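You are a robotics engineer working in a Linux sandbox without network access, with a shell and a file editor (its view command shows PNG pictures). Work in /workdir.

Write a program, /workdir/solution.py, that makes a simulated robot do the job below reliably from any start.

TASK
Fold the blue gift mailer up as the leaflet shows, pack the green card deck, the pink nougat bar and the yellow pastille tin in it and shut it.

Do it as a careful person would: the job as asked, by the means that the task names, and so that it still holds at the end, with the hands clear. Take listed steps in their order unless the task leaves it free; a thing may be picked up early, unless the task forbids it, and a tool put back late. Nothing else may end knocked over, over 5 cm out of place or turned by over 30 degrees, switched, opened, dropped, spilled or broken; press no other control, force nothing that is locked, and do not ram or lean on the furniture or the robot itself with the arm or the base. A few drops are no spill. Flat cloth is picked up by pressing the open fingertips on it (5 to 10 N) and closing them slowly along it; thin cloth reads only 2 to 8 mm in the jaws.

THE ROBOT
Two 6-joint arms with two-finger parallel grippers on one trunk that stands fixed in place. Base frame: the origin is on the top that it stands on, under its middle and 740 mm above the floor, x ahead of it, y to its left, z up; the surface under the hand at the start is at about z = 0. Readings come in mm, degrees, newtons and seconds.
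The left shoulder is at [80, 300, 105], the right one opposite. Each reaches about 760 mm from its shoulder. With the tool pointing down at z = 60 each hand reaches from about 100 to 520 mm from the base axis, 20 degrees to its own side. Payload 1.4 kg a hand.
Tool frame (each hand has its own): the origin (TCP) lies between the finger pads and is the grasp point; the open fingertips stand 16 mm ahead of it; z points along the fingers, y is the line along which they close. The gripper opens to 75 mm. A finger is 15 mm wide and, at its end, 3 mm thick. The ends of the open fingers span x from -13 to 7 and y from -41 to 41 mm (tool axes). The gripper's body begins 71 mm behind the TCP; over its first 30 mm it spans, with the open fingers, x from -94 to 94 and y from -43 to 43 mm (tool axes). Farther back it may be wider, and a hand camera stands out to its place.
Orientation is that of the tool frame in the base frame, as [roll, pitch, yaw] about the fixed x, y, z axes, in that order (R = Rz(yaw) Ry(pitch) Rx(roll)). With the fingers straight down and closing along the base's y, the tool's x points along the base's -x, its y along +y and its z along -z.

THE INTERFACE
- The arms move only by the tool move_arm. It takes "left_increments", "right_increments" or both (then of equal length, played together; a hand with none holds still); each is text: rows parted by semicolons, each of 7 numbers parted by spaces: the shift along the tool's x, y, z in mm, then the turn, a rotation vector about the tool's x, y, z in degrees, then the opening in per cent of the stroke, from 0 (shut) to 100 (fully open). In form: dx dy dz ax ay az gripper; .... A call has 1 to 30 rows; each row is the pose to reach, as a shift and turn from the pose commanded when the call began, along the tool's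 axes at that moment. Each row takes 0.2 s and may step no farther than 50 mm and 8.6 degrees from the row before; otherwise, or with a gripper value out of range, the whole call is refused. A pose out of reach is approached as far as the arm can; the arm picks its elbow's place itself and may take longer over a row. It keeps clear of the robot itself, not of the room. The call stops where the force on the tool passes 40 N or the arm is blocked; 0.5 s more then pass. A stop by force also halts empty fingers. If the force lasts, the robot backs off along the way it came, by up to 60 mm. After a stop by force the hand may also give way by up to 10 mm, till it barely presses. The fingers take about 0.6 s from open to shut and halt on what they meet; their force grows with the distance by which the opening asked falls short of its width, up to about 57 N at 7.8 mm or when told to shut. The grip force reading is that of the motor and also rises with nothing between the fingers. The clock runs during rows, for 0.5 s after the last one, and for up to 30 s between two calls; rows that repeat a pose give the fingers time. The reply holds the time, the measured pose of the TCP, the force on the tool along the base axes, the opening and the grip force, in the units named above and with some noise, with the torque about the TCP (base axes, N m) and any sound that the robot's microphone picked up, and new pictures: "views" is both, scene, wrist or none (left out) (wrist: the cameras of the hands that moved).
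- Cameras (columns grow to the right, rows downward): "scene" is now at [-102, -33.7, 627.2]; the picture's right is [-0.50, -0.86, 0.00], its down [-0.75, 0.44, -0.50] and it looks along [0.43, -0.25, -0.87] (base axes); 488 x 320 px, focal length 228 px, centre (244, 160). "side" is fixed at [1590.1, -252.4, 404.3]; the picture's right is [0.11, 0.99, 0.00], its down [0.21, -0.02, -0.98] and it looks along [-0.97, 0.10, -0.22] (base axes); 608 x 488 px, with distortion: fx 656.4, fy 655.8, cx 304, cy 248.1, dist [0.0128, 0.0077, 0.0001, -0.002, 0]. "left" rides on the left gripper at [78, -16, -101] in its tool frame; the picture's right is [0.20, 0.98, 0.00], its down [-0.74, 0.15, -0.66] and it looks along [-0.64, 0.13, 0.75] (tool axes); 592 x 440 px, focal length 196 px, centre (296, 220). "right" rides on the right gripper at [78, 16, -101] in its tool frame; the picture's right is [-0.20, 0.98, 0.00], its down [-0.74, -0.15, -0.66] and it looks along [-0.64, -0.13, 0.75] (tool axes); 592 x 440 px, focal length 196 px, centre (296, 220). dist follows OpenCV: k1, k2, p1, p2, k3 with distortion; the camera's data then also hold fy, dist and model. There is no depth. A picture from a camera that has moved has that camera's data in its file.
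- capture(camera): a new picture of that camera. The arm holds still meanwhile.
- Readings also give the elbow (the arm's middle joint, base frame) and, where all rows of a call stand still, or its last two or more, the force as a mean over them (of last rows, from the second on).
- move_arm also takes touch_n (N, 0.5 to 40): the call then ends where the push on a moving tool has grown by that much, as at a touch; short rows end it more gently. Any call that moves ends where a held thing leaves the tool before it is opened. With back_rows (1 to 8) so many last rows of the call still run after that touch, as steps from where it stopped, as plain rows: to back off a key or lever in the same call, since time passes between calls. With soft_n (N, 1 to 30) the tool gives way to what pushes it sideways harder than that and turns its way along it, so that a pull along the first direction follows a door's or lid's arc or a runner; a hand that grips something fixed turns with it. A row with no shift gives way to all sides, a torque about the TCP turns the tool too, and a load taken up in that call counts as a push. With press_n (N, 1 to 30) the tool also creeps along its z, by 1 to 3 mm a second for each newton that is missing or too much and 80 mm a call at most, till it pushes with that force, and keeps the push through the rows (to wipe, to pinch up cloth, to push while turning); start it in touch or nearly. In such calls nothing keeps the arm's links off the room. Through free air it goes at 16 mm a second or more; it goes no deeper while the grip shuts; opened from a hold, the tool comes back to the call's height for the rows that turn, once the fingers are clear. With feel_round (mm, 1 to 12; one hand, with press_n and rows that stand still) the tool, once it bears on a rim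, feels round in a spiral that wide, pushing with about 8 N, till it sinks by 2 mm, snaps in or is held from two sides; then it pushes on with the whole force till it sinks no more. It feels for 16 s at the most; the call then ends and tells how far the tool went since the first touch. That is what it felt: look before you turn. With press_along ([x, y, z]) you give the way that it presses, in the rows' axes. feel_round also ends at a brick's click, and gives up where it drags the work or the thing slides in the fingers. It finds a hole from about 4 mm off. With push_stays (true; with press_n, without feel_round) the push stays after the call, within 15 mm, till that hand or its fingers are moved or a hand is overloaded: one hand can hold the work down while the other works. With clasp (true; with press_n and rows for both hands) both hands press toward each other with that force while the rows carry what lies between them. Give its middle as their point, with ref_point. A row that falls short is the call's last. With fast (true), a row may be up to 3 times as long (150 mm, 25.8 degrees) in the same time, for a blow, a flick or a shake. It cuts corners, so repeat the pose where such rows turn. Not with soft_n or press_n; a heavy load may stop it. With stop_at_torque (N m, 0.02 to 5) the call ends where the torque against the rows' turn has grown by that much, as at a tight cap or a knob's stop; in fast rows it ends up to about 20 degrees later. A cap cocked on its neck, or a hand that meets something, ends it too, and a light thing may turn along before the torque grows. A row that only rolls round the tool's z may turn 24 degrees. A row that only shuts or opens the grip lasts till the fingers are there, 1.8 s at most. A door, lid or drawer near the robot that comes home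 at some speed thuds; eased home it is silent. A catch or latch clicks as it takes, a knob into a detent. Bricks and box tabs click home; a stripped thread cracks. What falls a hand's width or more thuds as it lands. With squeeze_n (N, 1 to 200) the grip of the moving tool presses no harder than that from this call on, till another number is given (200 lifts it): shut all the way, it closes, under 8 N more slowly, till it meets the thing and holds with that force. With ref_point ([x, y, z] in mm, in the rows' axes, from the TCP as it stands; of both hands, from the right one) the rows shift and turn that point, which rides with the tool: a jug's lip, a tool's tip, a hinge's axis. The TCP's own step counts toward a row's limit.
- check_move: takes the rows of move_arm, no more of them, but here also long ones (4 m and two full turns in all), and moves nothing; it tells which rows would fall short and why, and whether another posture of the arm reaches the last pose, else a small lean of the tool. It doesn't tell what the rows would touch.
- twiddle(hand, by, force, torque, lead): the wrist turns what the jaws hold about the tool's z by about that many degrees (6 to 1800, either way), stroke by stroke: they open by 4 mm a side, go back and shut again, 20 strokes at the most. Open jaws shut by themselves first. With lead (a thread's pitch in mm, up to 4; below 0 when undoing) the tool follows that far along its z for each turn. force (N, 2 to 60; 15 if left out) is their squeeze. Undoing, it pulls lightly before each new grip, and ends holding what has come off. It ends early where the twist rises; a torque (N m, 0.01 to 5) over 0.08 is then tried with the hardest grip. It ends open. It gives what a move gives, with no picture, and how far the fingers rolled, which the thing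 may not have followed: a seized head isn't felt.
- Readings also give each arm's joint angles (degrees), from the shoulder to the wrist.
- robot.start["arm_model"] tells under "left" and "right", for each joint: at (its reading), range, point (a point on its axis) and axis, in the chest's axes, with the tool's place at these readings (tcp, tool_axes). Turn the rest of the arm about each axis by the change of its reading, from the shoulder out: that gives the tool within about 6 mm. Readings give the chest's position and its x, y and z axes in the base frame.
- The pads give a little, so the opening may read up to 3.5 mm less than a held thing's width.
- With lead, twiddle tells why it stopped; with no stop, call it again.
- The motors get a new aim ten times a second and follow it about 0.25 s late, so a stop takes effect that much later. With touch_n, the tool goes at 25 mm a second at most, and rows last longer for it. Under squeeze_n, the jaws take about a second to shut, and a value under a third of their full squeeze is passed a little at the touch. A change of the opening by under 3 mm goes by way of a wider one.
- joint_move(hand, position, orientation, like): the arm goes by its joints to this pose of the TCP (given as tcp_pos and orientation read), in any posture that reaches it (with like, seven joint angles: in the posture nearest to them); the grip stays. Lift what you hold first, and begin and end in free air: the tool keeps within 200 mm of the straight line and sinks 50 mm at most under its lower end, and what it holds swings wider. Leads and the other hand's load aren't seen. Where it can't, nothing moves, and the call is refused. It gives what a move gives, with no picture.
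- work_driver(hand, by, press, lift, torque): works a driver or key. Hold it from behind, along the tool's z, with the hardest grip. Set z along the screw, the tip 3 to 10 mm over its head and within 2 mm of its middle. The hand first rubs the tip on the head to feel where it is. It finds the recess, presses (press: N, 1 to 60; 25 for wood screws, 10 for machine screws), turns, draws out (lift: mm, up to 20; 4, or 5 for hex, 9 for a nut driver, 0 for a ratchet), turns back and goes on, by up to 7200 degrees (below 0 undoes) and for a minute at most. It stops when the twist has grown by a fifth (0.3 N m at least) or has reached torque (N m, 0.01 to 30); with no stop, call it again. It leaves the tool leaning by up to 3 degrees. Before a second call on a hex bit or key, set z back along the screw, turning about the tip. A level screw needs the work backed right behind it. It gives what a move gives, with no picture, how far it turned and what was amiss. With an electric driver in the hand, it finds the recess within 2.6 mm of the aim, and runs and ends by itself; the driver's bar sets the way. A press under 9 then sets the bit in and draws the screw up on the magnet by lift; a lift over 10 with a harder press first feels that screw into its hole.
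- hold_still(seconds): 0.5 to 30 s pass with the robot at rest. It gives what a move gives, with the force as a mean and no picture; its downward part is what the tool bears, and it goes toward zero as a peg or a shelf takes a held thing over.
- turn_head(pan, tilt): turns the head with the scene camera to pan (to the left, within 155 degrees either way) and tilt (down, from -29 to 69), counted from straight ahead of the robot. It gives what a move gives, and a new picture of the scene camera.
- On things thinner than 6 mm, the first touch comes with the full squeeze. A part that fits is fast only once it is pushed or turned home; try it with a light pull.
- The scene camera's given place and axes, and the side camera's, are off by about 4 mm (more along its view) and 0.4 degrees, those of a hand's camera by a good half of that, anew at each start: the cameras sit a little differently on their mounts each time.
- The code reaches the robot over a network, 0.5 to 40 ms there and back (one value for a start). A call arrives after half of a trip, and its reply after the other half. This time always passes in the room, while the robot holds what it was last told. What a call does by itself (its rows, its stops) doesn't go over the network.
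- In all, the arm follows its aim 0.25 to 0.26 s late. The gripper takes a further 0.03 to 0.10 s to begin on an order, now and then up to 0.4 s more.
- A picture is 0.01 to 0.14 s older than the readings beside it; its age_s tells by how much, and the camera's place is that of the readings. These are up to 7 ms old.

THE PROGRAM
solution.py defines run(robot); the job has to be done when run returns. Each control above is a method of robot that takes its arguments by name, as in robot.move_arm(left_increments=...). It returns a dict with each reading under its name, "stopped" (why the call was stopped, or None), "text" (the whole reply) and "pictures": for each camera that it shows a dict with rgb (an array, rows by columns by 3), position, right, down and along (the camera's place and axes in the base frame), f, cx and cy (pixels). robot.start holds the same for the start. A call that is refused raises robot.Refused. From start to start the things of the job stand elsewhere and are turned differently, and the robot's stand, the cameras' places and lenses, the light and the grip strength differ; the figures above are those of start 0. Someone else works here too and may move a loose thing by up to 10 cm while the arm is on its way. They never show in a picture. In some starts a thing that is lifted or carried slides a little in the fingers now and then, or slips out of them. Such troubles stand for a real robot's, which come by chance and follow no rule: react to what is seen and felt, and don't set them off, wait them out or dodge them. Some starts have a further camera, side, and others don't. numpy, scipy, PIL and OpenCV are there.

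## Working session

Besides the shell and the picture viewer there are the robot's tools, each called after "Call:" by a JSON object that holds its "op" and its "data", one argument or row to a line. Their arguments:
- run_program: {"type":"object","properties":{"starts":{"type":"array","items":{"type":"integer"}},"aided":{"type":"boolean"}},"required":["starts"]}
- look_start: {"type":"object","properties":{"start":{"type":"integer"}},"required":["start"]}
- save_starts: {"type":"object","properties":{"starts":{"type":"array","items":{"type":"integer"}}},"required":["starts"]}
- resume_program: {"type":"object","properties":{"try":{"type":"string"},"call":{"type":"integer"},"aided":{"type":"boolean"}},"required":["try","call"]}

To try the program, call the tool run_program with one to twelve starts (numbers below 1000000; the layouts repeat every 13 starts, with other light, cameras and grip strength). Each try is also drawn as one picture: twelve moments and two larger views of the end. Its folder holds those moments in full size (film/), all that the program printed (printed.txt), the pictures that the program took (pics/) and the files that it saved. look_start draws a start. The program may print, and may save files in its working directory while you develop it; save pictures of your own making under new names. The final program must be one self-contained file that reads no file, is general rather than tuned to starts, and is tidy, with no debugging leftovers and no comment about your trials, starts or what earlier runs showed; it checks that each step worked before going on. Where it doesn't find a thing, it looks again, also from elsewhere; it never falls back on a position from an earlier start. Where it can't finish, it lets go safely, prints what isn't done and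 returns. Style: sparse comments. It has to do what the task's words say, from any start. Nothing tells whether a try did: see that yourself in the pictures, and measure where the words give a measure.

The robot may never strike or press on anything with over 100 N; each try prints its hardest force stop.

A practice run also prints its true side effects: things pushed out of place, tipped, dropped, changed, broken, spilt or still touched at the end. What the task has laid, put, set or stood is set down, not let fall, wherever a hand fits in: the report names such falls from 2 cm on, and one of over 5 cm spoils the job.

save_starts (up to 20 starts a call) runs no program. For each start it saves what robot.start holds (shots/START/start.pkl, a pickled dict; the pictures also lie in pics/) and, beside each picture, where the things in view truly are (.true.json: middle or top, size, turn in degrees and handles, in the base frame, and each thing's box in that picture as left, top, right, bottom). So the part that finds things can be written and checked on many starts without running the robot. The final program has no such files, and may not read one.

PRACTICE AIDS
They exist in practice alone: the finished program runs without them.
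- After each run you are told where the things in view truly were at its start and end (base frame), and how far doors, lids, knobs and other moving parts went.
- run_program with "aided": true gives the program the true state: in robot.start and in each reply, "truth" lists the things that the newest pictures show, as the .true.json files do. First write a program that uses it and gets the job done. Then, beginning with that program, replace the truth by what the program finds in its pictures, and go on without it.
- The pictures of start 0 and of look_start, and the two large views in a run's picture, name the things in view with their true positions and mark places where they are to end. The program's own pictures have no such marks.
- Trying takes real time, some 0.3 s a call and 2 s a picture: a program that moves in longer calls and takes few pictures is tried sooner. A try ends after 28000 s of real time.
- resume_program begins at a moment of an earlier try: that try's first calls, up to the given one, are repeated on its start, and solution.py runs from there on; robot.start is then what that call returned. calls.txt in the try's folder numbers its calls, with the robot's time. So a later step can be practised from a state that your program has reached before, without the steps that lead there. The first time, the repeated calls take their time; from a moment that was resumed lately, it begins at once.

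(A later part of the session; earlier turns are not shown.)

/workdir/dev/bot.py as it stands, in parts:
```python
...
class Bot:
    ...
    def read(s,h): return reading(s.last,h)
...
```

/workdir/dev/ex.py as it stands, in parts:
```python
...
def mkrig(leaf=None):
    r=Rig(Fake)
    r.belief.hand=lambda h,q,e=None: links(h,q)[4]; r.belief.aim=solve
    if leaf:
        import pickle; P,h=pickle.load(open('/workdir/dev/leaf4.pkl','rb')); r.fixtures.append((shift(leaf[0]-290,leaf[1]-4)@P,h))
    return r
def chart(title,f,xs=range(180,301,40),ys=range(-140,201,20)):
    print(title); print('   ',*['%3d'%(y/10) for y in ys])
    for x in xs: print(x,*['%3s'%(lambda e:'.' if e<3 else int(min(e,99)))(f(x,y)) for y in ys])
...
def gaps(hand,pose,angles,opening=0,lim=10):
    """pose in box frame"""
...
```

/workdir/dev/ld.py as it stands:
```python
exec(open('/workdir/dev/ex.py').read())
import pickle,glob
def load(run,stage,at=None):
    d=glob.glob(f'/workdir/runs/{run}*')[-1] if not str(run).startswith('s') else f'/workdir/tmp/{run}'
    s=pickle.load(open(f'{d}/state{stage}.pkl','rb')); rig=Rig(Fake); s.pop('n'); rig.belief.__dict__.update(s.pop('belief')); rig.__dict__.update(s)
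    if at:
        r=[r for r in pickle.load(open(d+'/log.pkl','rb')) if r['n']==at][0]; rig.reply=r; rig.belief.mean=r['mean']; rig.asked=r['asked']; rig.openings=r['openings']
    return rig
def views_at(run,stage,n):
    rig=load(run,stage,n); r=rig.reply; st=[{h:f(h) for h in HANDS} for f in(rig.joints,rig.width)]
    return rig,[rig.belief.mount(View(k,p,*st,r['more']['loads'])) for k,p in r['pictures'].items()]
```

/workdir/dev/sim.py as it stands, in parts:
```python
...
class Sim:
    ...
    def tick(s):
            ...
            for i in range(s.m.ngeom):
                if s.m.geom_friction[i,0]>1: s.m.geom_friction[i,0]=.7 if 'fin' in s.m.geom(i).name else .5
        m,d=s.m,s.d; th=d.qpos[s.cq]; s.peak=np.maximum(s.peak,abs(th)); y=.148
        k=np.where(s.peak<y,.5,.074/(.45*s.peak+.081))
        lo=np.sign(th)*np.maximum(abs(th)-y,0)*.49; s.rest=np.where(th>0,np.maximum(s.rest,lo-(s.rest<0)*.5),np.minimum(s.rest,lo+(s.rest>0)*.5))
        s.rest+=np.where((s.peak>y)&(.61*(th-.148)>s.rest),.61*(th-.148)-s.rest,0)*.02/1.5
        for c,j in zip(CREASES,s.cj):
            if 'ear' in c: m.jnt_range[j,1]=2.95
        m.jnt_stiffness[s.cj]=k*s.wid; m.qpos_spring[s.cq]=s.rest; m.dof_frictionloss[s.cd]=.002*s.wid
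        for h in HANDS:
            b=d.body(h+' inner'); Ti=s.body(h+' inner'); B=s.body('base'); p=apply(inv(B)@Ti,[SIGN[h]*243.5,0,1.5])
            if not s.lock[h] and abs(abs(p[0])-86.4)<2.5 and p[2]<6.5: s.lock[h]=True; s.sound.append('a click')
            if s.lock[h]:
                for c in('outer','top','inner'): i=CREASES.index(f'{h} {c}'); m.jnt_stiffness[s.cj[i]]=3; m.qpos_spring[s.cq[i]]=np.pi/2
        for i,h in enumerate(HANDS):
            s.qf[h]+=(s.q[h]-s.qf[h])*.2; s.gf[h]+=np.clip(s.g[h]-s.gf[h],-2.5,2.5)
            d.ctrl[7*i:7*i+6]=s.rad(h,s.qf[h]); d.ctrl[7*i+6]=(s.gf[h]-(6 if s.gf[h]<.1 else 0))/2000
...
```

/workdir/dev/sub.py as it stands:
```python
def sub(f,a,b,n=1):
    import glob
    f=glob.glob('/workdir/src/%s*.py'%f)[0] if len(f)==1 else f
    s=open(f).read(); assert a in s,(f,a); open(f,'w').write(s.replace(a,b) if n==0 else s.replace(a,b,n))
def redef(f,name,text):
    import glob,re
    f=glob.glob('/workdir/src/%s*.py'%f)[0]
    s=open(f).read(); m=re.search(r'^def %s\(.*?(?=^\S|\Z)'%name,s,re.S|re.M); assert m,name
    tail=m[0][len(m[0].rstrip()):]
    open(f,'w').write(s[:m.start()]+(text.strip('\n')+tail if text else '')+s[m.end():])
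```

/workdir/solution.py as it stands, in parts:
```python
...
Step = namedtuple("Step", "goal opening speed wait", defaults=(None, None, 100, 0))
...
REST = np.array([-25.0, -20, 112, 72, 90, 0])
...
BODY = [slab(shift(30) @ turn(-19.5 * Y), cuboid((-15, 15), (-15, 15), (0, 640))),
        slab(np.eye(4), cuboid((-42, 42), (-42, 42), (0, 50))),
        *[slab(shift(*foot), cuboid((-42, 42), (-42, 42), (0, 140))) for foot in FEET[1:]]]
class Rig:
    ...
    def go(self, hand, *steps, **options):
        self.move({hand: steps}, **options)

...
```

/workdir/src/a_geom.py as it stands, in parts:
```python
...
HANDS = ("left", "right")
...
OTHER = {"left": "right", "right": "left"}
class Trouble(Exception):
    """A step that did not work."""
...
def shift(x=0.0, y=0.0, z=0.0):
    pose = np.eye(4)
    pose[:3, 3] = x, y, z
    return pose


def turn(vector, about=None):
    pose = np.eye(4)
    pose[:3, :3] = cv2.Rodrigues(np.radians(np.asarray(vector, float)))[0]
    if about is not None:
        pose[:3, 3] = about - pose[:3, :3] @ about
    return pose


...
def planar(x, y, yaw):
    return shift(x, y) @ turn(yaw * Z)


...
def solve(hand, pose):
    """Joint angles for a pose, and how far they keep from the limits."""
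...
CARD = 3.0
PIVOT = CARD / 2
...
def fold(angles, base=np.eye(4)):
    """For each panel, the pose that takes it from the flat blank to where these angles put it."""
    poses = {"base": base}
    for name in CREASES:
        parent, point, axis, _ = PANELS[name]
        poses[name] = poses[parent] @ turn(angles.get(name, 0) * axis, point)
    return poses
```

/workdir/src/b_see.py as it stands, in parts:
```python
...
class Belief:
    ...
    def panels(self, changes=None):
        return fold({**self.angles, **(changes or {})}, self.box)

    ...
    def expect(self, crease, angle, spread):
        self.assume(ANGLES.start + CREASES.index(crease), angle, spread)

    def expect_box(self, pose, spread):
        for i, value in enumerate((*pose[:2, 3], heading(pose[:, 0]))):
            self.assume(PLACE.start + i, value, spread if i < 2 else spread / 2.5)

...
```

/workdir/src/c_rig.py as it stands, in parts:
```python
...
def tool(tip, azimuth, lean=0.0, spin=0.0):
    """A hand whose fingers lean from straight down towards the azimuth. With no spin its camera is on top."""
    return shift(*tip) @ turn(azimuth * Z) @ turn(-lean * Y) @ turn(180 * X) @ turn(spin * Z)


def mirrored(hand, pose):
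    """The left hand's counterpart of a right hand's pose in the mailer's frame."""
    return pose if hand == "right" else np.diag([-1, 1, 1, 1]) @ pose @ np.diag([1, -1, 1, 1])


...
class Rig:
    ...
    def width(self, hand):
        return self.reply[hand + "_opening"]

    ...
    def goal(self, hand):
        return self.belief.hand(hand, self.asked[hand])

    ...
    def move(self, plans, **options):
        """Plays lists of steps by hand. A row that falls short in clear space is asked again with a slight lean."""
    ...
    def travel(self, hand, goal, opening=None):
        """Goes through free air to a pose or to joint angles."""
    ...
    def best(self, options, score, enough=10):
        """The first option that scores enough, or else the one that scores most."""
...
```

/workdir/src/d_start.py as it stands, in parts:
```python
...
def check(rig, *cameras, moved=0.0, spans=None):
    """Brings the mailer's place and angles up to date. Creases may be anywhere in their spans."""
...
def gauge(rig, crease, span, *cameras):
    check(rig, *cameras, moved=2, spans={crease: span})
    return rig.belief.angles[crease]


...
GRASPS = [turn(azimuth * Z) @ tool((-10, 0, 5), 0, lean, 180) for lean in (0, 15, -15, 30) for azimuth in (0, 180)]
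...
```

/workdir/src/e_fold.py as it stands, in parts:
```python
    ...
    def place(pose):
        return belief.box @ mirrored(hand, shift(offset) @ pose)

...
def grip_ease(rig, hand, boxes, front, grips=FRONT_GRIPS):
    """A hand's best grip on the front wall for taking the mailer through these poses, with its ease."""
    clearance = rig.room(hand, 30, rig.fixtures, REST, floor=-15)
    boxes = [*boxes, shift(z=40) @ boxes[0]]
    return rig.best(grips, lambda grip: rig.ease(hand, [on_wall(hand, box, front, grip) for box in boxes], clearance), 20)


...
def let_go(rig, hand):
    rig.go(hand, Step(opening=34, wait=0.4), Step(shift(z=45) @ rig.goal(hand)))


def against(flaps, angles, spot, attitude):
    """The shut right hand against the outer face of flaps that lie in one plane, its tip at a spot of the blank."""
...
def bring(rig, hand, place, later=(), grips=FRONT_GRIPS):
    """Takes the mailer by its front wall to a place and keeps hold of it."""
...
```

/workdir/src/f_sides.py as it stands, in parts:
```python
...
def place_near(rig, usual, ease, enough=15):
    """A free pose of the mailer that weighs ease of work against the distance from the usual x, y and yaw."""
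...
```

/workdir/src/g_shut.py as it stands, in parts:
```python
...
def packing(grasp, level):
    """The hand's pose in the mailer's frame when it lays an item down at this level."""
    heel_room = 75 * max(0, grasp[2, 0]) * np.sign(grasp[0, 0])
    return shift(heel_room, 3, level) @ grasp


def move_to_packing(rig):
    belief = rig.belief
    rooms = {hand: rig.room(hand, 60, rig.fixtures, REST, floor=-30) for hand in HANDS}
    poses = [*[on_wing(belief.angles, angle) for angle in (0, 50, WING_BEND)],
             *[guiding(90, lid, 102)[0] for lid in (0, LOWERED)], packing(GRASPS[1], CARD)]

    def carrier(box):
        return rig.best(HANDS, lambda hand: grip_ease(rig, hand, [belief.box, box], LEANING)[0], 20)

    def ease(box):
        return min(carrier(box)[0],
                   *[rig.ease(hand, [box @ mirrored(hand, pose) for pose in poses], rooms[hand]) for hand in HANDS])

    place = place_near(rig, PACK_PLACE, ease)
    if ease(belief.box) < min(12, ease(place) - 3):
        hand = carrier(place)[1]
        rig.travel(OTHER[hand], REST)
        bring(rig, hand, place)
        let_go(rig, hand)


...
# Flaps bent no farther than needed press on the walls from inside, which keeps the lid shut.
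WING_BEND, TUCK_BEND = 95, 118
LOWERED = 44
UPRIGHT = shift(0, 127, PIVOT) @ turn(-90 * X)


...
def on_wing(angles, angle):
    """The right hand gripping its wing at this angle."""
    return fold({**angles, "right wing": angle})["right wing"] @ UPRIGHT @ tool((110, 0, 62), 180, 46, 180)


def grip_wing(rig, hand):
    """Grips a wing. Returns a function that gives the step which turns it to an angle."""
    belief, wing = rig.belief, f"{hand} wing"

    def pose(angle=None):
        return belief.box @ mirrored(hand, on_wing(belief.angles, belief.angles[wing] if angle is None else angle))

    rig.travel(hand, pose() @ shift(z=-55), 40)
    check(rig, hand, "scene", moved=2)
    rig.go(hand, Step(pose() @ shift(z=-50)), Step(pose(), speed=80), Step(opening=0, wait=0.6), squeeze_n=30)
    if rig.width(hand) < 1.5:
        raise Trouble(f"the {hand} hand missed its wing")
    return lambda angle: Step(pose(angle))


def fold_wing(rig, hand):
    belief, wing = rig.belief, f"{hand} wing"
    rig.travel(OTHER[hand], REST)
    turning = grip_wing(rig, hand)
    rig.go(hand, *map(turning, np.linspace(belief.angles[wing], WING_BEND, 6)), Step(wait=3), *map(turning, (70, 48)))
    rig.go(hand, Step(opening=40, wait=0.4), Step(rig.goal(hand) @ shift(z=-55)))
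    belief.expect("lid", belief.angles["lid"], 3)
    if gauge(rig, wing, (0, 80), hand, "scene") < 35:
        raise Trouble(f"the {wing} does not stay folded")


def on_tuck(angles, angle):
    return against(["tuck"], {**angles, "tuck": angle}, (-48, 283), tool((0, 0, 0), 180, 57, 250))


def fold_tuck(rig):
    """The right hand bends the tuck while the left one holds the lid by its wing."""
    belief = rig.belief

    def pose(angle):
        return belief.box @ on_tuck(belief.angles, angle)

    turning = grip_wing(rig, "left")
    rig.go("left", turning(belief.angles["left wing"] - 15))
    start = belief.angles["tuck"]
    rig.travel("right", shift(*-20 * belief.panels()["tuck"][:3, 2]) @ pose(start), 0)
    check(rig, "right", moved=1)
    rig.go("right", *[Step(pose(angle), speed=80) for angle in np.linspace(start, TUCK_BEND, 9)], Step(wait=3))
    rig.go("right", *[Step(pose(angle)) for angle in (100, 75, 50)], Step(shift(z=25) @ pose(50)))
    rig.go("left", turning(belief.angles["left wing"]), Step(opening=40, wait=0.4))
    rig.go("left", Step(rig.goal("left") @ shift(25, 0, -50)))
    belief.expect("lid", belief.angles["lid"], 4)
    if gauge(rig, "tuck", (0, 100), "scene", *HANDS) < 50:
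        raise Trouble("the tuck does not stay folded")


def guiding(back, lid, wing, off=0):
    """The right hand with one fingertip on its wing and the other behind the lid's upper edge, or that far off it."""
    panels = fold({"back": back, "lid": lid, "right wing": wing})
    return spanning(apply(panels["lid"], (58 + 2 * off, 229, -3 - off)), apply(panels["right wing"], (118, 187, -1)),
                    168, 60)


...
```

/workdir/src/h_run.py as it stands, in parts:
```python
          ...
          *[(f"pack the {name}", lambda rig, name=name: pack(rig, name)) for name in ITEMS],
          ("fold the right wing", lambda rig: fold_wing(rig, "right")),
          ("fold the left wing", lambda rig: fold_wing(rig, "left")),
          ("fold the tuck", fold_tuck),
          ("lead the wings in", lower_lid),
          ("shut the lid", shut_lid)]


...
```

```bash
cd /workdir; cat > tmp/t1.py <<'E'
exec(open('/workdir/dev/ld.py').read())
rig=mkrig()
A=dict(load('074',18).belief.angles); A.update({'left wing':0,'right wing':0,'tuck':0})
def on_w(angle,lean,x,z): return fold({**A, "right wing": angle})["right wing"] @ UPRIGHT @ tool((x, 0, z), 180, lean, 180)
for lean,x,z in ((52,122,56),(58,122,56),(62,122,56),(66,120,56)):
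    print(lean,x,[(a,t,min([v for k,v in gaps('right',on_w(a,lean,x,z),{**A,'tuck':t,'right wing':a},3,30).items() if 'tuck' in k])) for a in (85,92) for t in (55,65,75)])
room=rig.room('right',20,BODY,REST,floor=0)
for lean,top in ((58,88),(64,90)):
    P=[on_w(a,lean,122,56) for a in (0,50,top)]; P.append(P[0]@shift(z=-50))
    chart('wing %d'%lean,lambda x,y:rig.ease('right',[planar(x,y,-90)@p for p in P],room),range(220,341,30),range(-100,141,20))
    print([solve('right',planar(260,0,-90)@p)[0].round() for p in P])
for lean in (58,65):
    P=[on_w(0,lean,68,55)]; P.append(P[0]@shift(z=-100))
    print([gaps('right',P[0],{**A,'tuck':t},3,14) for t in (0,20,60,120)])
    chart('clamp %d'%lean,lambda x,y:rig.ease('right',[planar(x,y,-90)@p for p in P],room),range(220,341,30),range(-100,141,20))
P=[against(["tuck"], {**A, "tuck": a}, (-20, 283), tool((0, 0, 0), 180, 57, 250)) for a in (0,60,118)]
chart('sweep',lambda x,y:rig.ease('right',[planar(x,y,-90)@p for p in P],room),range(220,341,30),range(-100,141,20))
P=[guiding(90, lid, 102)[0] for lid in (0, LOWERED)]+[guiding(84,0,22,18)[0]@shift(z=-25)]
chart('guide',lambda x,y:rig.ease('right',[planar(x,y,-90)@p for p in P],room),range(220,341,30),range(-100,141,20))
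E
time python tmp/t1.py | sed "s/'fin-rw': -\?[0-9]*, //g"
```

```text
52 122 [(85, 55, -2), (85, 65, -2), (85, 75, -6), (92, 55, -4), (92, 65, -4), (92, 75, -4)]
58 122 [(85, 55, 5), (85, 65, 1), (85, 75, 0), (92, 55, 1), (92, 65, -2), (92, 75, -6)]
62 122 [(85, 55, 9), (85, 65, 6), (85, 75, 0), (92, 55, 7), (92, 65, 2), (92, 75, -2)]
66 120 [(85, 55, 13), (85, 65, 8), (85, 75, 3), (92, 55, 9), (92, 65, 5), (92, 75, 0)]
wing 58
    -10  -8  -6  -4  -2   0   2   4   6   8  10  12  14
220   .   .   .   .   .  16  31  45  59  65  67  64  60
250   .   .   .   .   3  16  29  43  56  64  67  70  71
280   .   .   .   .   .  14  27  39  51  62  65  68  71
310   .   .   .   .   .  11  23  34  46  56  64  66  69
340   .   .   .   .   .   6  17  28  39  49  58  65  67
[array([  9.,   1., 110.,  60.,  32., -72.]), array([ 35., -33., 138.,  22.,  84.,   1.]), array([ 62., -16., 123.,  40., 133.,  47.]), array([  1.,   4., 101.,  80.,  32., -88.])]
wing 64
    -10  -8  -6  -4  -2   0   2   4   6   8  10  12  14
220   .   .   .   .   .  11  29  48  50  53  57  61  60
250   .   .   .   .   .  12  29  46  49  51  55  58  63
280   .   .   .   .   .  12  27  43  48  50  53  56  60
310   .   .   .   .   .   9  24  39  48  50  52  55  58
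340   .   .   .   .   .   5  19  33  47  49  51  53  56
[array([  7.,   1., 113.,  58.,  26., -74.]), array([ 35., -38., 144.,  15.,  84.,   1.]), array([ 66., -16., 126.,  37., 140.,  50.]), array([ -2.,   6., 103.,  82.,  26., -95.])]
[{'fin-lid': 0, 'fin-tuck': 0, 'heel-tuck': 2, 'heel-rw': 0, 'palm-rw': 9}, {'fin-lid': 0, 'fin-tuck': -1, 'heel-tuck': 2, 'heel-rw': 0, 'palm-rw': 9}, {'fin-lid': 0, 'fin-tuck': -2, 'heel-tuck': 11, 'heel-rw': 0, 'palm-rw': 9}, {'fin-lid': 0, 'fin-tuck': -4, 'heel-rw': 0, 'palm-rw': 9}]
clamp 58
    -10  -8  -6  -4  -2   0   2   4   6   8  10  12  14
220   .   .   .   .   .  13  28  42  55  67  71  75  79
250   .   .   .   .   .  12  25  38  51  62  68  72  75
280   .   .   .   .   .  10  22  34  46  57  66  69  73
310   .   .   .   .   .   6  17  29  40  50  59  67  70
340   .   .   .   .   .   .  11  22  32  42  50  58  65
[{'fin-lid': 0, 'fin-tuck': 4, 'heel-tuck': 13, 'heel-rw': 0, 'palm-rw': 4}, {'fin-lid': 0, 'fin-tuck': 4, 'heel-tuck': 13, 'heel-rw': 0, 'palm-rw': 4}, {'fin-lid': 0, 'fin-tuck': 3, 'heel-rw': 0, 'palm-rw': 4}, {'fin-lid': 0, 'fin-tuck': 0, 'heel-rw': 0, 'palm-rw': 4}]
clamp 65
    -10  -8  -6  -4  -2   0   2   4   6   8  10  12  14
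220   .   .   .   .   .   9  28  46  49  52  56  61  66
250   .   .   .   .   .  10  27  45  48  51  54  58  62
280   .   .   .   .   .   9  25  42  47  49  52  56  60
310   .   .   .   .   .   6  21  37  47  49  51  54  57
340   .   .   .   .   .   .  16  31  45  48  50  53  55
sweep
    -10  -8  -6  -4  -2   0   2   4   6   8  10  12  14
220  47  57  66  74  80  84  87  91  92  84  75  66  56
250  42  52  60  68  74  80  83  78  72  64  56  47  38
280  36  45  53  60  66  66  62  57  51  44  36  28  18
310  27  36  44  48  46  43  39  35  29  22  15   7   .
340  16  24  25  24  22  20  16  12   6   .   .   .   .
guide
    -10  -8  -6  -4  -2   0   2   4   6   8  10  12  14
220   .   .  15  31  28  26  25  27  29  33  33  28  24
250  11  16  24  38  38  36  35  36  39  42  39  34  29
280  14  24  35  41  49  47  47  48  50  50  44  39  34
310  14  24  34  41  47  54  59  60  62  55  49  44  39
340  12  22  32  40  46  52  58  64  66  59  53  48  43
real	0m1.499s
user	0m1.525s
sys	0m0.097s
```

```bash
cd /workdir; cat > tmp/t1.py <<'E'
exec(open('/workdir/dev/ld.py').read())
rig=mkrig()
A=dict(load('074',18).belief.angles); A.update({'left wing':0,'right wing':0,'tuck':0})
def on_w(angle,lean,x,z): return fold({**A, "right wing": angle})["right wing"] @ UPRIGHT @ tool((x, 0, z), 180, lean, 180)
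room=rig.room('right',20,BODY,REST,floor=0)
for lean,top in ((58,88),(63,88)):
    P=[on_w(a,lean,120,56) for a in (0,50,top)]; P.append(on_w(0,lean,125,100))
    chart('wing %d'%lean,lambda x,y:rig.ease('right',[planar(x,y,-90)@p for p in P],room),range(220,341,40),range(-100,141,20))
    print([solve('right',planar(260,-20,-90)@p)[0].round() for p in P])
    for yaw in (-100,-110):
      chart('both %d'%yaw,lambda x,y:min(rig.ease(h,[planar(x,y,yaw)@mirrored(h,p) for p in P]) for h in HANDS),range(180,301,40),range(-140,101,20))
E
time python tmp/t1.py
```

```text
wing 58
    -10  -8  -6  -4  -2   0   2   4   6   8  10  12  14
220   .   .   .   8  22  37  51  64  68  71  68  65  61
260   .   .   .   7  20  33  46  58  66  69  72  76  75
300   .   .   .   4  16  27  39  50  60  67  69  72  75
340   .   .   .   .   8  19  30  40  49  58  65  70  69
[array([  6.,   2., 109.,  66.,  32., -79.]), array([ 30., -35., 139.,  24.,  80.,  -3.]), array([ 59., -20., 126.,  39., 131.,  44.]), array([  5.,   3.,  98.,  78.,  32., -81.])]
both -100
    -14 -12 -10  -8  -6  -4  -2   0   2   4   6   8  10
180   .   .   .   .   .   .  21  18   4   .   .   .   .
220   .   .   .   .   .  25  24  12   .   .   .   .   .
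260   .   .   .   .  16  25  14   3   .   .   .   .   .
300   .   .   .   6  19  11   .   .   .   .   .   .   .
both -110
    -14 -12 -10  -8  -6  -4  -2   0   2   4   6   8  10
180   .   .   .   .   .   .   .   .   .   .   .   .   .
220   .   .   .   .   .   3   .   .   .   .   .   .   .
260   .   .   .   .   .   .   .   .   .   .   .   .   .
300   .   .   .   .   .   .   .   .   .   .   .   .   .
wing 63
    -10  -8  -6  -4  -2   0   2   4   6   8  10  12  14
220   .   .   .   4  22  40  52  55  59  63  66  66  66
260   .   .   .   5  20  36  51  53  56  60  64  67  71
300   .   .   .   .  16  31  45  52  54  57  60  64  67
340   .   .   .   .  10  23  37  49  53  55  58  61  64
[array([  4.,   3., 111.,  66.,  27., -82.]), array([ 30., -40., 144.,  18.,  79.,  -2.]), array([ 62., -22., 130.,  34., 136.,  43.]), array([  3.,   3., 100.,  78.,  27., -84.])]
both -100
    -14 -12 -10  -8  -6  -4  -2   0   2   4   6   8  10
180   .   .   .   .   .   .  15  16   .   .   .   .   .
220   .   .   .   .   .  20  25  10   .   .   .   .   .
260   .   .   .   .  14  28  15   .   .   .   .   .   .
300   .   .   .   3  19  15   3   .   .   .   .   .   .
both -110
    -14 -12 -10  -8  -6  -4  -2   0   2   4   6   8  10
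180   .   .   .   .   .   .   .   .   .   .   .   .   .
220   .   .   .   .   .   .   .   .   .   .   .   .   .
260   .   .   .   5   .   .   .   .   .   .   .   .   .
300   .   .   .   .   .   .   .   .   .   .   .   .   .
real	0m1.113s
user	0m1.241s
sys	0m0.043s
```

```bash
cd /workdir; cat dev/sub.py; cat > tmp/e.py <<'E'
exec(open('/workdir/dev/sub.py').read())
redef('g','move_to_packing','''def move_to_packing(rig, enough=14):
    """Sets the mailer between the hands unless they reach its lid easily enough."""
    belief = rig.belief
    rooms = {hand: rig.room(hand, 60, rig.fixtures, REST, floor=-30) for hand in HANDS}
    poses = [*[on_wing(belief.angles, angle, WING_GRIP) for angle in (0, 50, WING_BEND)],
             on_wing(belief.angles, 0, OVER_WING), packing(GRASPS[1], CARD),
             *[guiding(90, lid, 102)[0] for lid in (0, LOWERED)]]

    def carrier(box):
        return rig.best(HANDS, lambda hand: grip_ease(rig, hand, [belief.box, box], LEANING)[0], 20)

    def ease(box):
        return min(carrier(box)[0],
                   *[rig.ease(hand, [box @ mirrored(hand, pose) for pose in poses], rooms[hand]) for hand in HANDS])

    if ease(belief.box) < enough and ease(place := place_near(rig, PACK_PLACE, ease, 25)) > ease(belief.box) + 3:
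        hand = carrier(place)[1]
        rig.travel(OTHER[hand], REST)
        bring(rig, hand, place)
        let_go(rig, hand)
''')
sub('g','WING_BEND, TUCK_BEND = 95, 118','WING_BEND, TUCK_BEND = 88, 118')
sub('g','UPRIGHT = shift(0, 127, PIVOT) @ turn(-90 * X)\n','''OVER_WING, WING_GRIP, LID_GRIP = (shift(0, 127, PIVOT) @ turn(-90 * X) @ tool((x, 0, z), 180, 63, 180)
                                  for x, z in ((122, 105), (120, 56), (68, 52)))
''')
redef('g','on_wing','''def on_wing(angles, angle, grip):
    return fold({**angles, "right wing": angle})["right wing"] @ grip
''')
redef('g','grip_wing','''def grip_wing(rig, hand, grip):
    """Grips a wing. Returns a function that gives the hand's pose for an angle of the wing."""
    belief, wing = rig.belief, f"{hand} wing"

    def pose(angle, spot=grip):
        return belief.box @ mirrored(hand, on_wing(belief.angles, angle, spot))

    rig.travel(hand, pose(belief.angles[wing], OVER_WING), 40)
    check(rig, hand, "scene", moved=2)
    angle = belief.angles[wing]
    rig.go(hand, *[Step(pose(angle, spot), speed=80) for spot in (OVER_WING, WING_GRIP, grip)],
           Step(opening=0, wait=0.6), squeeze_n=40)
    if rig.width(hand) < 1.2:
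        raise Trouble(f"the {hand} hand missed its wing")
    return pose
''')
redef('g','fold_wing','''def fold_wing(rig, hand):
    belief, wing = rig.belief, f"{hand} wing"
    rig.travel(OTHER[hand], REST)
    move_to_packing(rig, 4)
    pose = grip_wing(rig, hand, WING_GRIP)
    there, back = ([Step(shift(z=-1.5) @ pose(angle)) for angle in angles]
                   for angles in (np.linspace(belief.angles[wing], WING_BEND, 6), (68, 48)))
    rig.go(hand, *there, Step(wait=3), *back, Step(opening=30, wait=0.4), Step(pose(48) @ shift(z=-50)))
    belief.expect("lid", belief.angles["lid"], 3)
    belief.expect_box(belief.box, 8)
    if gauge(rig, wing, (0, 80), hand, "scene") < 25:
        raise Trouble(f"the {wing} does not stay folded")
''')
redef('g','on_tuck','''def on_tuck(angles, angle):
    return against(["tuck"], {**angles, "tuck": angle}, (-25, 281), tool((0, 0, 0), 180, 57, 250))
''')
redef('g','fold_tuck','''def fold_tuck(rig):
    """The right hand bends the tuck while the left one grips the lid together with its flat wing."""
    belief = rig.belief

    def pose(angle):
        return belief.box @ on_tuck(belief.angles, angle)

    move_to_packing(rig, 4)
    held = grip_wing(rig, "left", LID_GRIP)
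    belief.expect("left wing", 0, 2)
    start = belief.angles["tuck"]
    rig.travel("right", shift(*-20 * belief.panels()["tuck"][:3, 2]) @ pose(start), 0)
    check(rig, "right", moved=1)
    rig.go("right", *[Step(pose(angle), speed=80) for angle in np.linspace(start, TUCK_BEND, 9)], Step(wait=3),
           *[Step(pose(angle)) for angle in (100, 75, 50)], Step(shift(z=25) @ pose(50)))
    rig.go("left", Step(opening=20, wait=0.4), Step(held(0, WING_GRIP)), Step(held(0, OVER_WING), 40))
    belief.expect("lid", belief.angles["lid"], 4)
    if gauge(rig, "tuck", (0, 100), "scene", *HANDS) < 45:
        raise Trouble("the tuck does not stay folded")
''')
sub('h','''          ("fold the right wing", lambda rig: fold_wing(rig, "right")),
          ("fold the left wing", lambda rig: fold_wing(rig, "left")),
          ("fold the tuck", fold_tuck),
''','''          ("fold the tuck", fold_tuck),
          ("fold the left wing", lambda rig: fold_wing(rig, "left")),
          ("fold the right wing", lambda rig: fold_wing(rig, "right")),
''')
E
python tmp/e.py; ls tmp/s3/*.pkl | head -50 | tr '\n' ' '; time ./rs 3 16 20 moves=1; ./so 3 16 70 150
```

```text
def sub(f,a,b,n=1):
    import glob
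    f=glob.glob('/workdir/src/%s*.py'%f)[0] if len(f)==1 else f
    s=open(f).read(); assert a in s,(f,a); open(f,'w').write(s.replace(a,b) if n==0 else s.replace(a,b,n))
def redef(f,name,text):
    import glob,re
    f=glob.glob('/workdir/src/%s*.py'%f)[0]
    s=open(f).read(); m=re.search(r'^def %s\(.*?(?=^\S|\Z)'%name,s,re.S|re.M); assert m,name
    tail=m[0][len(m[0].rstrip()):]
    open(f,'w').write(s[:m.start()]+(text.strip('\n')+tail if text else '')+s[m.end():])
tmp/s3/end.pkl tmp/s3/sim1.pkl tmp/s3/sim10.pkl tmp/s3/sim11.pkl tmp/s3/sim12.pkl tmp/s3/sim13.pkl tmp/s3/sim14.pkl tmp/s3/sim15.pkl tmp/s3/sim16.pkl tmp/s3/sim17.pkl tmp/s3/sim18.pkl tmp/s3/sim19.pkl tmp/s3/sim2.pkl tmp/s3/sim20.pkl tmp/s3/sim21.pkl tmp/s3/sim3.pkl tmp/s3/sim4.pkl tmp/s3/sim5.pkl tmp/s3/sim6.pkl tmp/s3/sim7.pkl tmp/s3/sim8.pkl tmp/s3/sim9.pkl tmp/s3/state1.pkl tmp/s3/state10.pkl tmp/s3/state11.pkl tmp/s3/state12.pkl tmp/s3/state13.pkl tmp/s3/state14.pkl tmp/s3/state15.pkl tmp/s3/state16.pkl tmp/s3/state17.pkl tmp/s3/state18.pkl tmp/s3/state19.pkl tmp/s3/state2.pkl tmp/s3/state20.pkl tmp/s3/state21.pkl tmp/s3/state3.pkl tmp/s3/state4.pkl tmp/s3/state5.pkl tmp/s3/state6.pkl tmp/s3/state7.pkl tmp/s3/state8.pkl tmp/s3/state9.pkl failed
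== 16 fold the tuck
> move_to_packing 4 call 351 t569
> grip_wing left [68. 179. 2. -63.] call 351 t569
 m 352 t574 l d[0 1 0] F[1 1 1] o40.0 | 245 -26 2 -99 0 F85 B85 lfe91 lbe90 lo90 lt90 li90 rfe90 rbe90 ro90 rt90 ri90
 fit 354 ls 0.97 box [242.6 -25. -98.9] t0 l[0.7 0.2 1.4] r[-1.3 1.1 -0.7] F 85/85 B 85/85
 !! 355 left row 8 q [22.3 6.3 112.2 43.8 27.6 -62.2] gap 146 other -9
 m 355 t576 l d[4 26 2] F[0 1 1] o40.0 | 245 -26 2 -99 0
FAILED ['run:66', 'fold_tuck:125', 'grip_wing:92', 'go:166', 'move:159'] Trouble('a move ended early: out of reach')
end t576.1 {} box [242.6 -25. -98.9] t0 l[1.1 0.4 1.2] r[-1.3 1.1 -0.7] F 85/85 B 85/85
items ([248.1, -32.1, 11.1], -98.0, 0) ([249.0, -26.3, 27.1], 81.0, 0) ([248.8, -27.1, 43.2], 81.0, 0)
real	0m1.557s
user	0m1.425s
sys	0m0.087s
```

```bash
cd /workdir; cat > tmp/e.py <<'E'
exec(open('/workdir/dev/sub.py').read())
sub('g','''    rig.travel(OTHER[hand], REST)
    move_to_packing(rig, 4)
    pose = grip''','''    pose = grip''')
sub('g','''    move_to_packing(rig, 4)
    held =''','''    held =''')
sub('g','''    rig.travel(hand, pose(belief.angles[wing], OVER_WING), 40)
''','''    move_to_packing(rig, 4)
    rig.travel(OTHER[hand], REST)
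    rig.travel(hand, pose(belief.angles[wing], OVER_WING), 40)
''')
sub('/workdir/dev/sim.py','m.jnt_stiffness[s.cj]=k*s.wid;',"m.jnt_stiffness[s.cj]=k*s.wid*getattr(s,'stiff',1);")
E
python tmp/e.py; time ./rs 3 16 20 moves=1 stiff=1.5; ./so 3 16 70 150
```

```text
failed
== 16 fold the tuck
> grip_wing left [68. 179. 2. -63.] call 351 t569
 > move_to_packing 4 call 351 t569
 m 352 t575 r d[-1 1 0] F[1 -3 -1] o58.0 | 245 -26 2 -99 0 F85 B85 lfe91 lbe90 lo90 lt90 li90 rfe90 rbe90 ro90 rt90 ri90
 m 353 t580 l d[0 1 0] F[2 0 -1] o40.0 | 245 -26 2 -99 0
 fit 355 ls 0.97 box [242.6 -25. -99. ] t0 l[0.6 0.1 1.3] F 85/85 B 85/85
 m 356 t583 l d[0 0 0] F[-2 0 1] o2.9 | 245 -26 2 -99 0
 hits {'Lheel-left wing': 3, 'Lfin-lid': 5, 'Lfin-left wing': 8}
m 357 t586 r d[0 -1 -1] F[-1 -1 0] o0.0 | 245 -27 2 -99 0
fit 358 r 0.93 box [241.9 -26.5 -98.5] t0 l[1.1 1.3 1.6] r[-0.6 2.1 -0.2] F 85/85 B 85/85
m 359 t593 r d[0 1 0] F[1 0 1] o0.0 | 244 -26 2 -99 0 T62
m 360 t594 r d[0 1 0] F[0 -2 2] o0.0 | 244 -26 2 -99 0
m 361 t596 l d[0 0 0] F[0 1 1] o40.0 | 244 -26 2 -99 0
 fit 364 slr 0.99 box [240.4 -26.1 -99.2] t0 l[0.2 0.2 1.6] r[-0.6 2.3 -0.4] F 85/85 B 85/85 T 62/61
 hits {'Lfin-lid': 9, 'Lfin-left wing': 9, 'Lheel-left wing': 5, 'Rfin-tuck': 6}
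== done 16 call 364 t596 cpu8
== 17 fold the left wing
> fold_wing left call 364 t596
 > grip_wing left [120. 183. 2. -63.] call 364 t596
 > move_to_packing 4 call 364 t596
 m 365 t599 r d[2 0 0] F[2 1 0] o0.0 | 244 -26 2 -99 0
 m 366 t600 l d[1 0 0] F[0 1 0] o40.0 | 244 -26 2 -99 0
 fit 368 ls 0.97 box [240.8 -25.9 -99.1] t0 l[0.7 0.5 1.7] F 85/85 B 85/85 T 62/61
 m 369 t602 l d[1 0 1] F[-1 0 -1] o2.7 | 244 -26 2 -99 0
 hits {'Lfin-left wing': 6}
 m 370 t609 l d[0 -2 1] F[0 -1 -1] o2.7 | 276 -50 2 -79 0 L2 T60 lw68
 m 371 t616 l d[1 0 -1] F[1 0 0] o30.0 | 278 -47 2 -80 0 L0 lw35
 fit 373 ls 0.48 box [249.4 -33.9 -98.3] t0 l[11. -22.9 0.5] F 85/85 B 85/85 L -3/0 T 62/60 lw 52/35
 fit 373 ls 0.83 box [273.1 -47.8 -80.9] t0 l[0.3 -0.4 0.6] F 85/85 B 85/85 T 61/60 lw 50/35
 hits {'Lfin-left wing': 13, 'base-leaflet': 8}
== done 17 call 373 t616 cpu7
== 18 fold the right wing
> fold_wing right call 373 t616
 > grip_wing right [120. 183. 2. -63.] call 373 t616
 > move_to_packing 4 call 373 t616
 > bring left [248. 4. 0. -91.] call 373 t616
 m 374 t618 l d[0 1 1] F[0 -1 -1] o34.0 | 278 -47 2 -80 0
 fit 375 l 0.91 box [271.9 -46.6 -80.3] t0 l[3.1 3. 0.7] F 85/85 B 85/85 T 61/60 lw 50/35
 m 376 t620 l d[-1 -1 2] F[-2 0 4] o2.8 | 274 -50 2 -80 0
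 m 377 t622 l d[0 -5 2] F[0 -2 4] o2.7 | 250 -2 3 -92 1
 fit 379 sl 0.92 box [246.3 -0.7 -91.2] t1 l[2.7 2.2 0.7] F 85/85 B 85/85 T 61/60 lw 49/35
 hits {'base-leaflet': 1, 'Lfin-front': 11}
 m 380 t623 l d[0 -1 0] F[-1 1 0] o34.0 | 250 -1 2 -92 0
 m 381 t628 l d[1 1 0] F[0 -1 -1] o34.0 | 250 -1 2 -92 0
 m 382 t633 r d[-1 -1 -1] F[-1 2 0] o40.0 | 250 -1 2 -92 0
 fit 384 rs 0.98 box [247.9 -0.7 -92. ] t0 r[-2.1 1.3 0.9] F 85/85 B 85/85 T 61/60 lw 41/35
 m 385 t635 r d[0 0 1] F[-1 -1 0] o2.8 | 250 -1 2 -92 0
 hits {'Rfin-right wing': 9}
 m 386 t642 r d[1 2 2] F[-1 -2 2] o2.7 | 279 14 2 -108 0 rw73
 m 387 t648 r d[1 0 0] F[2 1 2] o30.0 | 291 16 2 -113 0 rw37
 fit 389 rs 0.67 box [268.1 8.7 -101.3] t0 r[-9.7 -14.1 0.6] F 85/85 B 85/85 L -2/0 T 61/60 lw 41/36 rw 54/37
 fit 389 rs 0.96 box [287.2 14.6 -112.8] t0 r[-2.3 0.2 0.8] F 85/85 B 85/85 T 61/60 lw 38/36 rw 55/37
 hits {'Rfin-right wing': 11}
== done 18 call 389 t648 cpu11
== 19 lead the wings in
FAILED ['run:66', 'lower_lid:156', 'travel:236', 'reach:122'] Trouble('the left hand cannot reach its place')
end t648.3 {} box [287.2 14.6 -112.8] t0 r[-2.3 0.2 0.8] F 85/85 B 85/85 T 61/60 lw 38/36 rw 55/37
items ([269.1, -0.1, 11.1], -122.1, 0) ([268.5, -0.8, 27.1], 54.0, 0) ([265.5, -3.0, 43.2], 50.6, 0)
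real	0m26.859s
user	0m26.188s
sys	0m0.148s
```

```bash
cd /workdir; cat > tmp/e.py <<'E'
exec(open('/workdir/dev/sub.py').read())
redef('g','grip_wing','''def grip_wings(rig, hands, grip):
    """These hands grip their wings. Returns a function that gives a hand's pose for an angle of its wing."""
    belief = rig.belief

    def pose(hand, angle=None, spot=grip):
        angle = belief.angles[f"{hand} wing"] if angle is None else angle
        return belief.box @ mirrored(hand, on_wing(belief.angles, angle, spot))

    move_to_packing(rig, 4)
    for hand in sorted(HANDS, key=lambda hand: norm((rig.goal(hand) - belief.box)[:2, 3])):
        rig.travel(hand, pose(hand, spot=OVER_WING), 40)
    check(rig, *hands, "scene", moved=2)
    rig.move({hand: [*[Step(pose(hand, spot=spot), speed=80) for spot in (OVER_WING, WING_GRIP, grip)],
                     Step(opening=0, wait=0.6)] for hand in hands}, squeeze_n=40)
    if min(map(rig.width, hands)) < 1.2:
        raise Trouble("a hand missed its wing")
    return pose
''')
redef('g','fold_wing','')
sub('g','''def guiding(''','''def fold_wings(rig):
    """Each hand turns its wing while the other one keeps the mailer in place."""
    belief, pose = rig.belief, grip_wings(rig, HANDS, WING_GRIP)
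    for hand in HANDS:
        rig.go(hand, *[Step(pose(hand, angle)) for angle in np.linspace(belief.angles[f"{hand} wing"], WING_BEND, 6)],
               Step(wait=3), *[Step(pose(hand, angle)) for angle in (75, 60, 45)])
    rig.move({hand: [Step(opening=30, wait=0.4), Step(pose(hand, 45) @ shift(z=-45))] for hand in HANDS})
    belief.expect("lid", belief.angles["lid"], 3)
    check(rig, *HANDS, "scene", moved=4, spans={f"{hand} wing": (0, 80) for hand in HANDS})
    if min(belief.angles[f"{hand} wing"] for hand in HANDS) < 25:
        raise Trouble("the wings do not stay folded")


def guiding(''')
sub('g','held = grip_wing(rig, "left", LID_GRIP)','held = grip_wings(rig, ["left"], LID_GRIP)')
sub('g','Step(held(0, WING_GRIP)), Step(held(0, OVER_WING), 40))','Step(held("left", 0, WING_GRIP)), Step(held("left", 0, OVER_WING), 40))')
sub('h','''          ("fold the left wing", lambda rig: fold_wing(rig, "left")),
          ("fold the right wing", lambda rig: fold_wing(rig, "right")),
''','''          ("fold the wings", fold_wings),
''')
E
python tmp/e.py; time ./rs 3 16 20 moves=1 stiff=1.5; ./so 3 17 70 150
```

```text
== 17 fold the wings
> grip_wings (left,right) [120. 183. 2. -63.] call 364 t594
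 > move_to_packing 4 call 364 t594
 m 365 t598 r d[1 0 1] F[2 1 0] o40.0 | 244 -26 2 -99 0
 m 366 t598 l d[1 0 0] F[0 1 0] o40.0 | 244 -26 2 -99 0
 fit 369 lrs 0.99 box [241. -26. -99.] t0 l[0.7 0.3 1.8] F 85/85 B 85/85 T 62/61
 m 370 t601 l d[1 0 1] F[0 4 1] o2.8 r d[1 -1 0] F[0 -2 1] o2.8 | 245 -27 2 -99 0 T60
 hits {'Lfin-left wing': 8, 'Rfin-right wing': 9}
m 371 t608 l d[0 0 0] F[0 0 -1] o2.8 | 244 -25 2 -100 0 lw88
m 372 t613 l d[-1 1 -2] F[-1 -1 -2] o2.7 | 244 -24 2 -100 0 lw46
m 373 t619 r d[1 2 2] F[2 -3 2] o2.8 | 247 -22 2 -100 1 rw87
m 374 t625 r d[1 0 1] F[0 -3 3] o2.7 | 246 -23 2 -100 0 rw45
m 375 t626 l d[1 0 0] F[1 0 0] o30.0 r d[1 0 0] F[0 -1 0] o30.0 | 246 -24 2 -100 0
fit 378 lrs 0.96 box [242.8 -24.8 -99.6] t0 l[-0.3 0.8 1. ] r[-1.3 2.8 0.5] F 85/85 B 85/85 T 60/60 lw 48/47 rw 47/47
== done 17 call 378 t626 cpu15
== 18 lead the wings in
m 379 t630 l d[0 0 0] F[1 0 2] o59.8 | 246 -24 2 -100 0 rw47
m 380 t634 r d[0 0 0] F[3 1 1] o59.6 | 246 -24 2 -100 0
fit 383 slr 0.93 box [243.9 -23.8 -99.5] t0 l[-0.5 1. -0.1] F 85/85 B 85/85 T 60/60 lw 48/47 rw 47/47
m 384 t641 l d[2 0 0] F[1 4 1] o61.5 r d[2 -1 0] F[0 -2 1] o61.5 | 245 -24 2 -100 0 B91 L43 lw97 rw100
m 385 t643 l d[2 0 0] F[-2 3 2] o61.5 r d[1 -1 -1] F[2 -3 1] o61.5 | 245 -24 2 -100 0
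m 386 t644 l d[0 0 0] F[-1 0 -1] o65.8 r d[0 0 0] F[-1 1 1] o65.8 | 245 -23 2 -100 0 L30 lw88 rw88
 fit 389 slr 0.94 box [242. -23.8 -99.4] t0 l[-0.1 2.1 0.2] F 85/85 B 90/91 L 31/30 T 60/60 lw 88/88 rw 88/88
 hits {'Lfin-left wing': 10, 'Rfin-right wing': 10, 'Lfin-lid': 5, 'Rfin-tuck': 2, 'Rfin-lid': 1, 'Lfin-tuck': 4}
== done 18 call 389 t644 cpu6
== 19 shut the lid
m 390 t647 l d[1 -1 -1] F[0 -1 -1] o65.8 | 245 -23 2 -100 0
m 391 t651 r d[1 0 0] F[0 2 -1] o75.0 | 245 -23 2 -100 0
fit 393 sr 0.98 box [242.2 -23.6 -99.5] t0 r[-2.5 0.7 0.3] F 85/85 B 90/91 L 31/29 T 59/60 lw 88/88 rw 88/88
m 394 t655 r d[1 2 2] F[0 3 1] o43.0 | 253 -23 2 -100 0 B86 L71 T97
m 395 t662 r d[2 1 2] F[0 -1 1] o72.0 | 253 -23 2 -100 0 B90 L92 T87
m 396 t663 r d[2 1 2] F[1 0 2] o72.0 | 253 -23 2 -100 0
m 397 t665 r d[1 0 0] F[1 1 1] o72.0 | 253 -23 2 -100 0
 fit 399 sr 0.97 box [246.7 -22.8 -99.6] t0 r[-2.1 4.5 0.3] F 90/85 B 87/90 L 88/92 T 90/87 lw 88/88 rw 88/88
 hits {'Rfin-tuck': 13, 'Rfin-lid': 10}
== done 19 call 399 t665 cpu6
ALL DONE
end t664.9 {} box [246.7 -22.8 -99.6] t0 r[-2.1 4.5 0.3] F 90/85 B 87/90 L 88/92 T 90/87 lw 88/88 rw 88/88
items ([246.5, -39.2, 11.1], -95.0, 0) ([247.0, -33.3, 27.2], 84.4, 0) ([246.0, -34.2, 43.2], 84.6, 0)
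real	0m33.809s
user	0m33.490s
sys	0m0.194s
```

```bash
cd /workdir; ./mk 16 20 072_start3 at=351 moves=1
```

```text
resume at call 351
```

Call:
{"op": "resume_program", "data": {
  "try": "072_start3",
  "call": 351,
  "aided": true
}}

```text
start 3: the program ran to its end; ended at 712 s after 24 calls; force stops 0; side effects: none; picture: runs/075_start3/film.png
truly, at the start (base frame, mm): blue gift mailer middle [184.0, 52.0, 2.0], turned -112.0 degrees; green card deck middle [422.0, 190.0, 8.0], turned 55.0 degrees; blue gift mailer inside top [188.0, 50.0, 3.0], turned -112.0 degrees; pink nougat bar middle [229.0, -412.0, 8.0], turned 85.0 degrees; yellow pastille tin middle [254.0, -214.0, 8.0], turned 125.0 degrees; mailer leaflet middle [428.0, -342.0, 133.0], turned -94.0 degrees; blue gift mailer left inner wall middle [262.0, 246.0, 2.0], turned to 0.0 degrees (shut 90.0, open 0.0); blue gift mailer left wall top middle [248.0, 209.0, 2.0], turned to 0.0 degrees (shut 90.0, open 0.0); blue gift mailer right lid wing middle [309.0, -116.0, 2.0], turned to 0.0 degrees (shut 90.0, open 0.0); blue gift mailer left back ear middle [309.0, 124.0, 2.0], turned to 0.0 degrees (shut 90.0, open 0.0); blue gift mailer left outer wall middle [233.0, 172.0, 2.0], turned to -0.0 degrees (shut 90.0, open 0.0); blue gift mailer left lid wing middle [391.0, 86.0, 2.0], turned to 0.0 degrees (shut 90.0, open 0.0); blue gift mailer right back ear middle [224.0, -87.0, 2.0], turned to 0.0 degrees (shut 90.0, open 0.0); blue gift mailer right inner wall middle [106.0, -142.0, 2.0], turned to 0.0 degrees (shut 90.0, open 0.0); blue gift mailer right wall top middle [121.0, -106.0, 2.0], turned to 0.0 degrees (shut 90.0, open 0.0); blue gift mailer left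 front ear middle [144.0, 191.0, 2.0], turned to -0.0 degrees (shut 90.0, open 0.0)
truly, at the end (base frame, mm): blue gift mailer middle [234.0, -35.0, 2.0], turned -101.0 degrees; green card deck middle [240.0, -34.0, 11.0], turned -101.0 degrees; blue gift mailer inside top [238.0, -36.0, 3.0], turned -101.0 degrees; pink nougat bar middle [240.0, -35.0, 27.0], turned 78.0 degrees; yellow pastille tin middle [73.0, -467.0, 8.0], turned 0.0 degrees; blue gift mailer right lid wing middle [263.0, -144.0, 128.0], turned to 43.9 degrees (shut 90.0, open 0.0); blue gift mailer left lid wing middle [302.0, 54.0, 128.0], turned to 46.8 degrees (shut 90.0, open 0.0); blue gift mailer right wall top middle [217.0, -123.0, 75.0], turned to 87.5 degrees (shut 90.0, open 0.0); blue gift mailer left wall top middle [252.0, 54.0, 75.0], turned to 89.8 degrees (shut 90.0, open 0.0); blue gift mailer right outer wall middle [216.0, -127.0, 38.0], turned to 89.6 degrees (shut 90.0, open 0.0); blue gift mailer right back ear middle [250.0, -130.0, 39.0], turned to 89.4 degrees (shut 90.0, open 0.0); blue gift mailer right inner wall middle [217.0, -120.0, 39.0], turned to 91.9 degrees (shut 90.0, open 0.0); blue gift mailer right front ear middle [184.0, -117.0, 39.0], turned to 89.4 degrees (shut 90.0, open 0.0); blue gift mailer left outer wall middle [253.0, 57.0, 38.0], turned to 89.6 degrees (shut 90.0, open 0.0); blue gift mailer left inner wall middle [252.0, 50.0, 39.0], turned to 89.7 degrees (shut 90.0, open 0.0); blue gift mailer left back ear middle [286.0, 47.0, 39.0], turned to 89.4 degrees (shut 90.0, open 0.0)
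truly, parts that move: blue gift mailer left inner wall turns from 90 (shut) to 0 (open) degrees: 0 at the start, 0 to 89.7 on the way, 89.7 at the end; blue gift mailer left wall top turns from 90 (shut) to 0 (open) degrees: 0 at the start, 0 to 89.8 on the way, 89.8 at the end; blue gift mailer right lid wing turns from 90 (shut) to 0 (open) degrees: 0 at the start, 0 to 85.8 on the way, 43.9 at the end; blue gift mailer left back ear turns from 90 (shut) to 0 (open) degrees: 0 at the start, 0 to 89.4 on the way, 89.4 at the end; blue gift mailer left outer wall turns from 90 (shut) to 0 (open) degrees: -0 at the start, -0 to 89.6 on the way, 89.6 at the end; blue gift mailer left lid wing turns from 90 (shut) to 0 (open) degrees: 0 at the start, -1.2 to 88 on the way, 46.8 at the end; blue gift mailer right back ear turns from 90 (shut) to 0 (open) degrees: 0 at the start, 0 to 89.4 on the way, 89.4 at the end; blue gift mailer right inner wall turns from 90 (shut) to 0 (open) degrees: 0 at the start, 0 to 91.9 on the way, 91.9 at the end
failed
```

```bash
cd /workdir; ./so last 16 60 180
```

```text
== 16 fold the tuck
> grip_wings (left) [68. 179. 2. -63.] call 351 t649
 > move_to_packing 4 call 351 t649
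 m 352 t652 r d[1 0 1] F[0 1 1] o40.5 | 232 -36 2 -99 0 F85 B84 rfe89 rbe89 ro90 rt88 ri92
 m 353 t657 l d[1 0 0] F[0 1 1] o39.6 | 232 -36 2 -99 0 lbe89 lt90 li90
 fit 355 ls 0.95 box [236.9 -30.3 -99.3] err [4.9 5.7 -0.3] z2 t0 F 84/85 B 84/84 rw 6/1
 m 356 t661 l d[-1 1 1] F[-1 1 1] o2.4 | 233 -36 2 -99 0 lo90
m 357 t666 r d[0 0 0] F[-2 0 -2] o0.0 | 234 -37 2 -99 0
fit 358 r 0.92 box [236.3 -30.7 -98.6] err [2.3 6.3 0.4] z2 t0 F 84/85 B 84/84 rw 6/1
m 359 t673 r d[0 0 0] F[-3 0 -2] o0.0 | 230 -35 2 -100 0 T63 lw2
m 360 t674 r d[2 0 0] F[-2 0 -1] o0.0 | 230 -35 2 -100 0 T61
m 361 t676 l d[-1 1 0] F[-1 0 -1] o39.6 | 230 -36 2 -100 0
 fit 364 slr 0.95 box [234.8 -30.8 -99.1] err [4.8 5.2 0.9] z2 t0 F 84/85 B 84/84 T 62/61 rw 6/1
== done 16 call 364 t676 cpu1
== 17 fold the wings
> grip_wings (left,right) [120. 183. 2. -63.] call 364 t676
 > move_to_packing 4 call 364 t676
 m 365 t681 r d[0 -2 0] F[0 -1 0] o40.0 | 230 -36 2 -100 0
 m 366 t682 l d[-1 1 0] F[2 1 0] o39.6 | 230 -36 2 -100 0
 fit 369 lrs 0.95 box [234.4 -29.6 -99.4] err [4.4 6.4 0.6] z2 t0 F 84/85 B 84/84 T 62/61 rw 6/1
 m 370 t686 l d[-1 0 1] F[0 0 1] o2.2 r d[-1 0 1] F[0 -2 4] o2.2 | 230 -35 2 -101 0 rw4
m 371 t693 l d[-1 -1 1] F[0 1 0] o2.2 | 232 -35 2 -101 1 lfe89 lw88
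m 372 t698 l d[1 -2 1] F[-2 2 3] o2.2 | 232 -35 3 -102 1 L2 lw46
m 373 t705 r d[0 -1 1] F[-1 -3 0] o2.2 | 233 -33 3 -102 1 rw86
m 374 t710 r d[2 0 2] F[0 -2 0] o2.2 | 235 -35 2 -101 0 rw44
!! 375 right row 6 (row 6: meet the robot's body; short by 16.0 mm and 0.0 degrees)
m 375 t712 l d[-1 0 -2] F[-1 0 -1] o30.4 r d[11 9 -9] F[0 1 -2] o30.4 | 234 -35 2 -101 0
FAILED ['run:2171', 'fold_wings:1998', 'move:819'] Trouble('a move ended early: out of reach')
end t712.3 {} box [234.4 -29.6 -99.4] err [0.4 5.4 1.6] z2 t0 F 84/85 B 84/84 T 62/61 lw 0/47 rw 6/44
items ([240.0, -34.0, 11.0], -101.0, 0) ([240.0, -35.0, 27.0], 78.0, 0) ([73.0, -467.0, 8.0], 0.0, 0)
```

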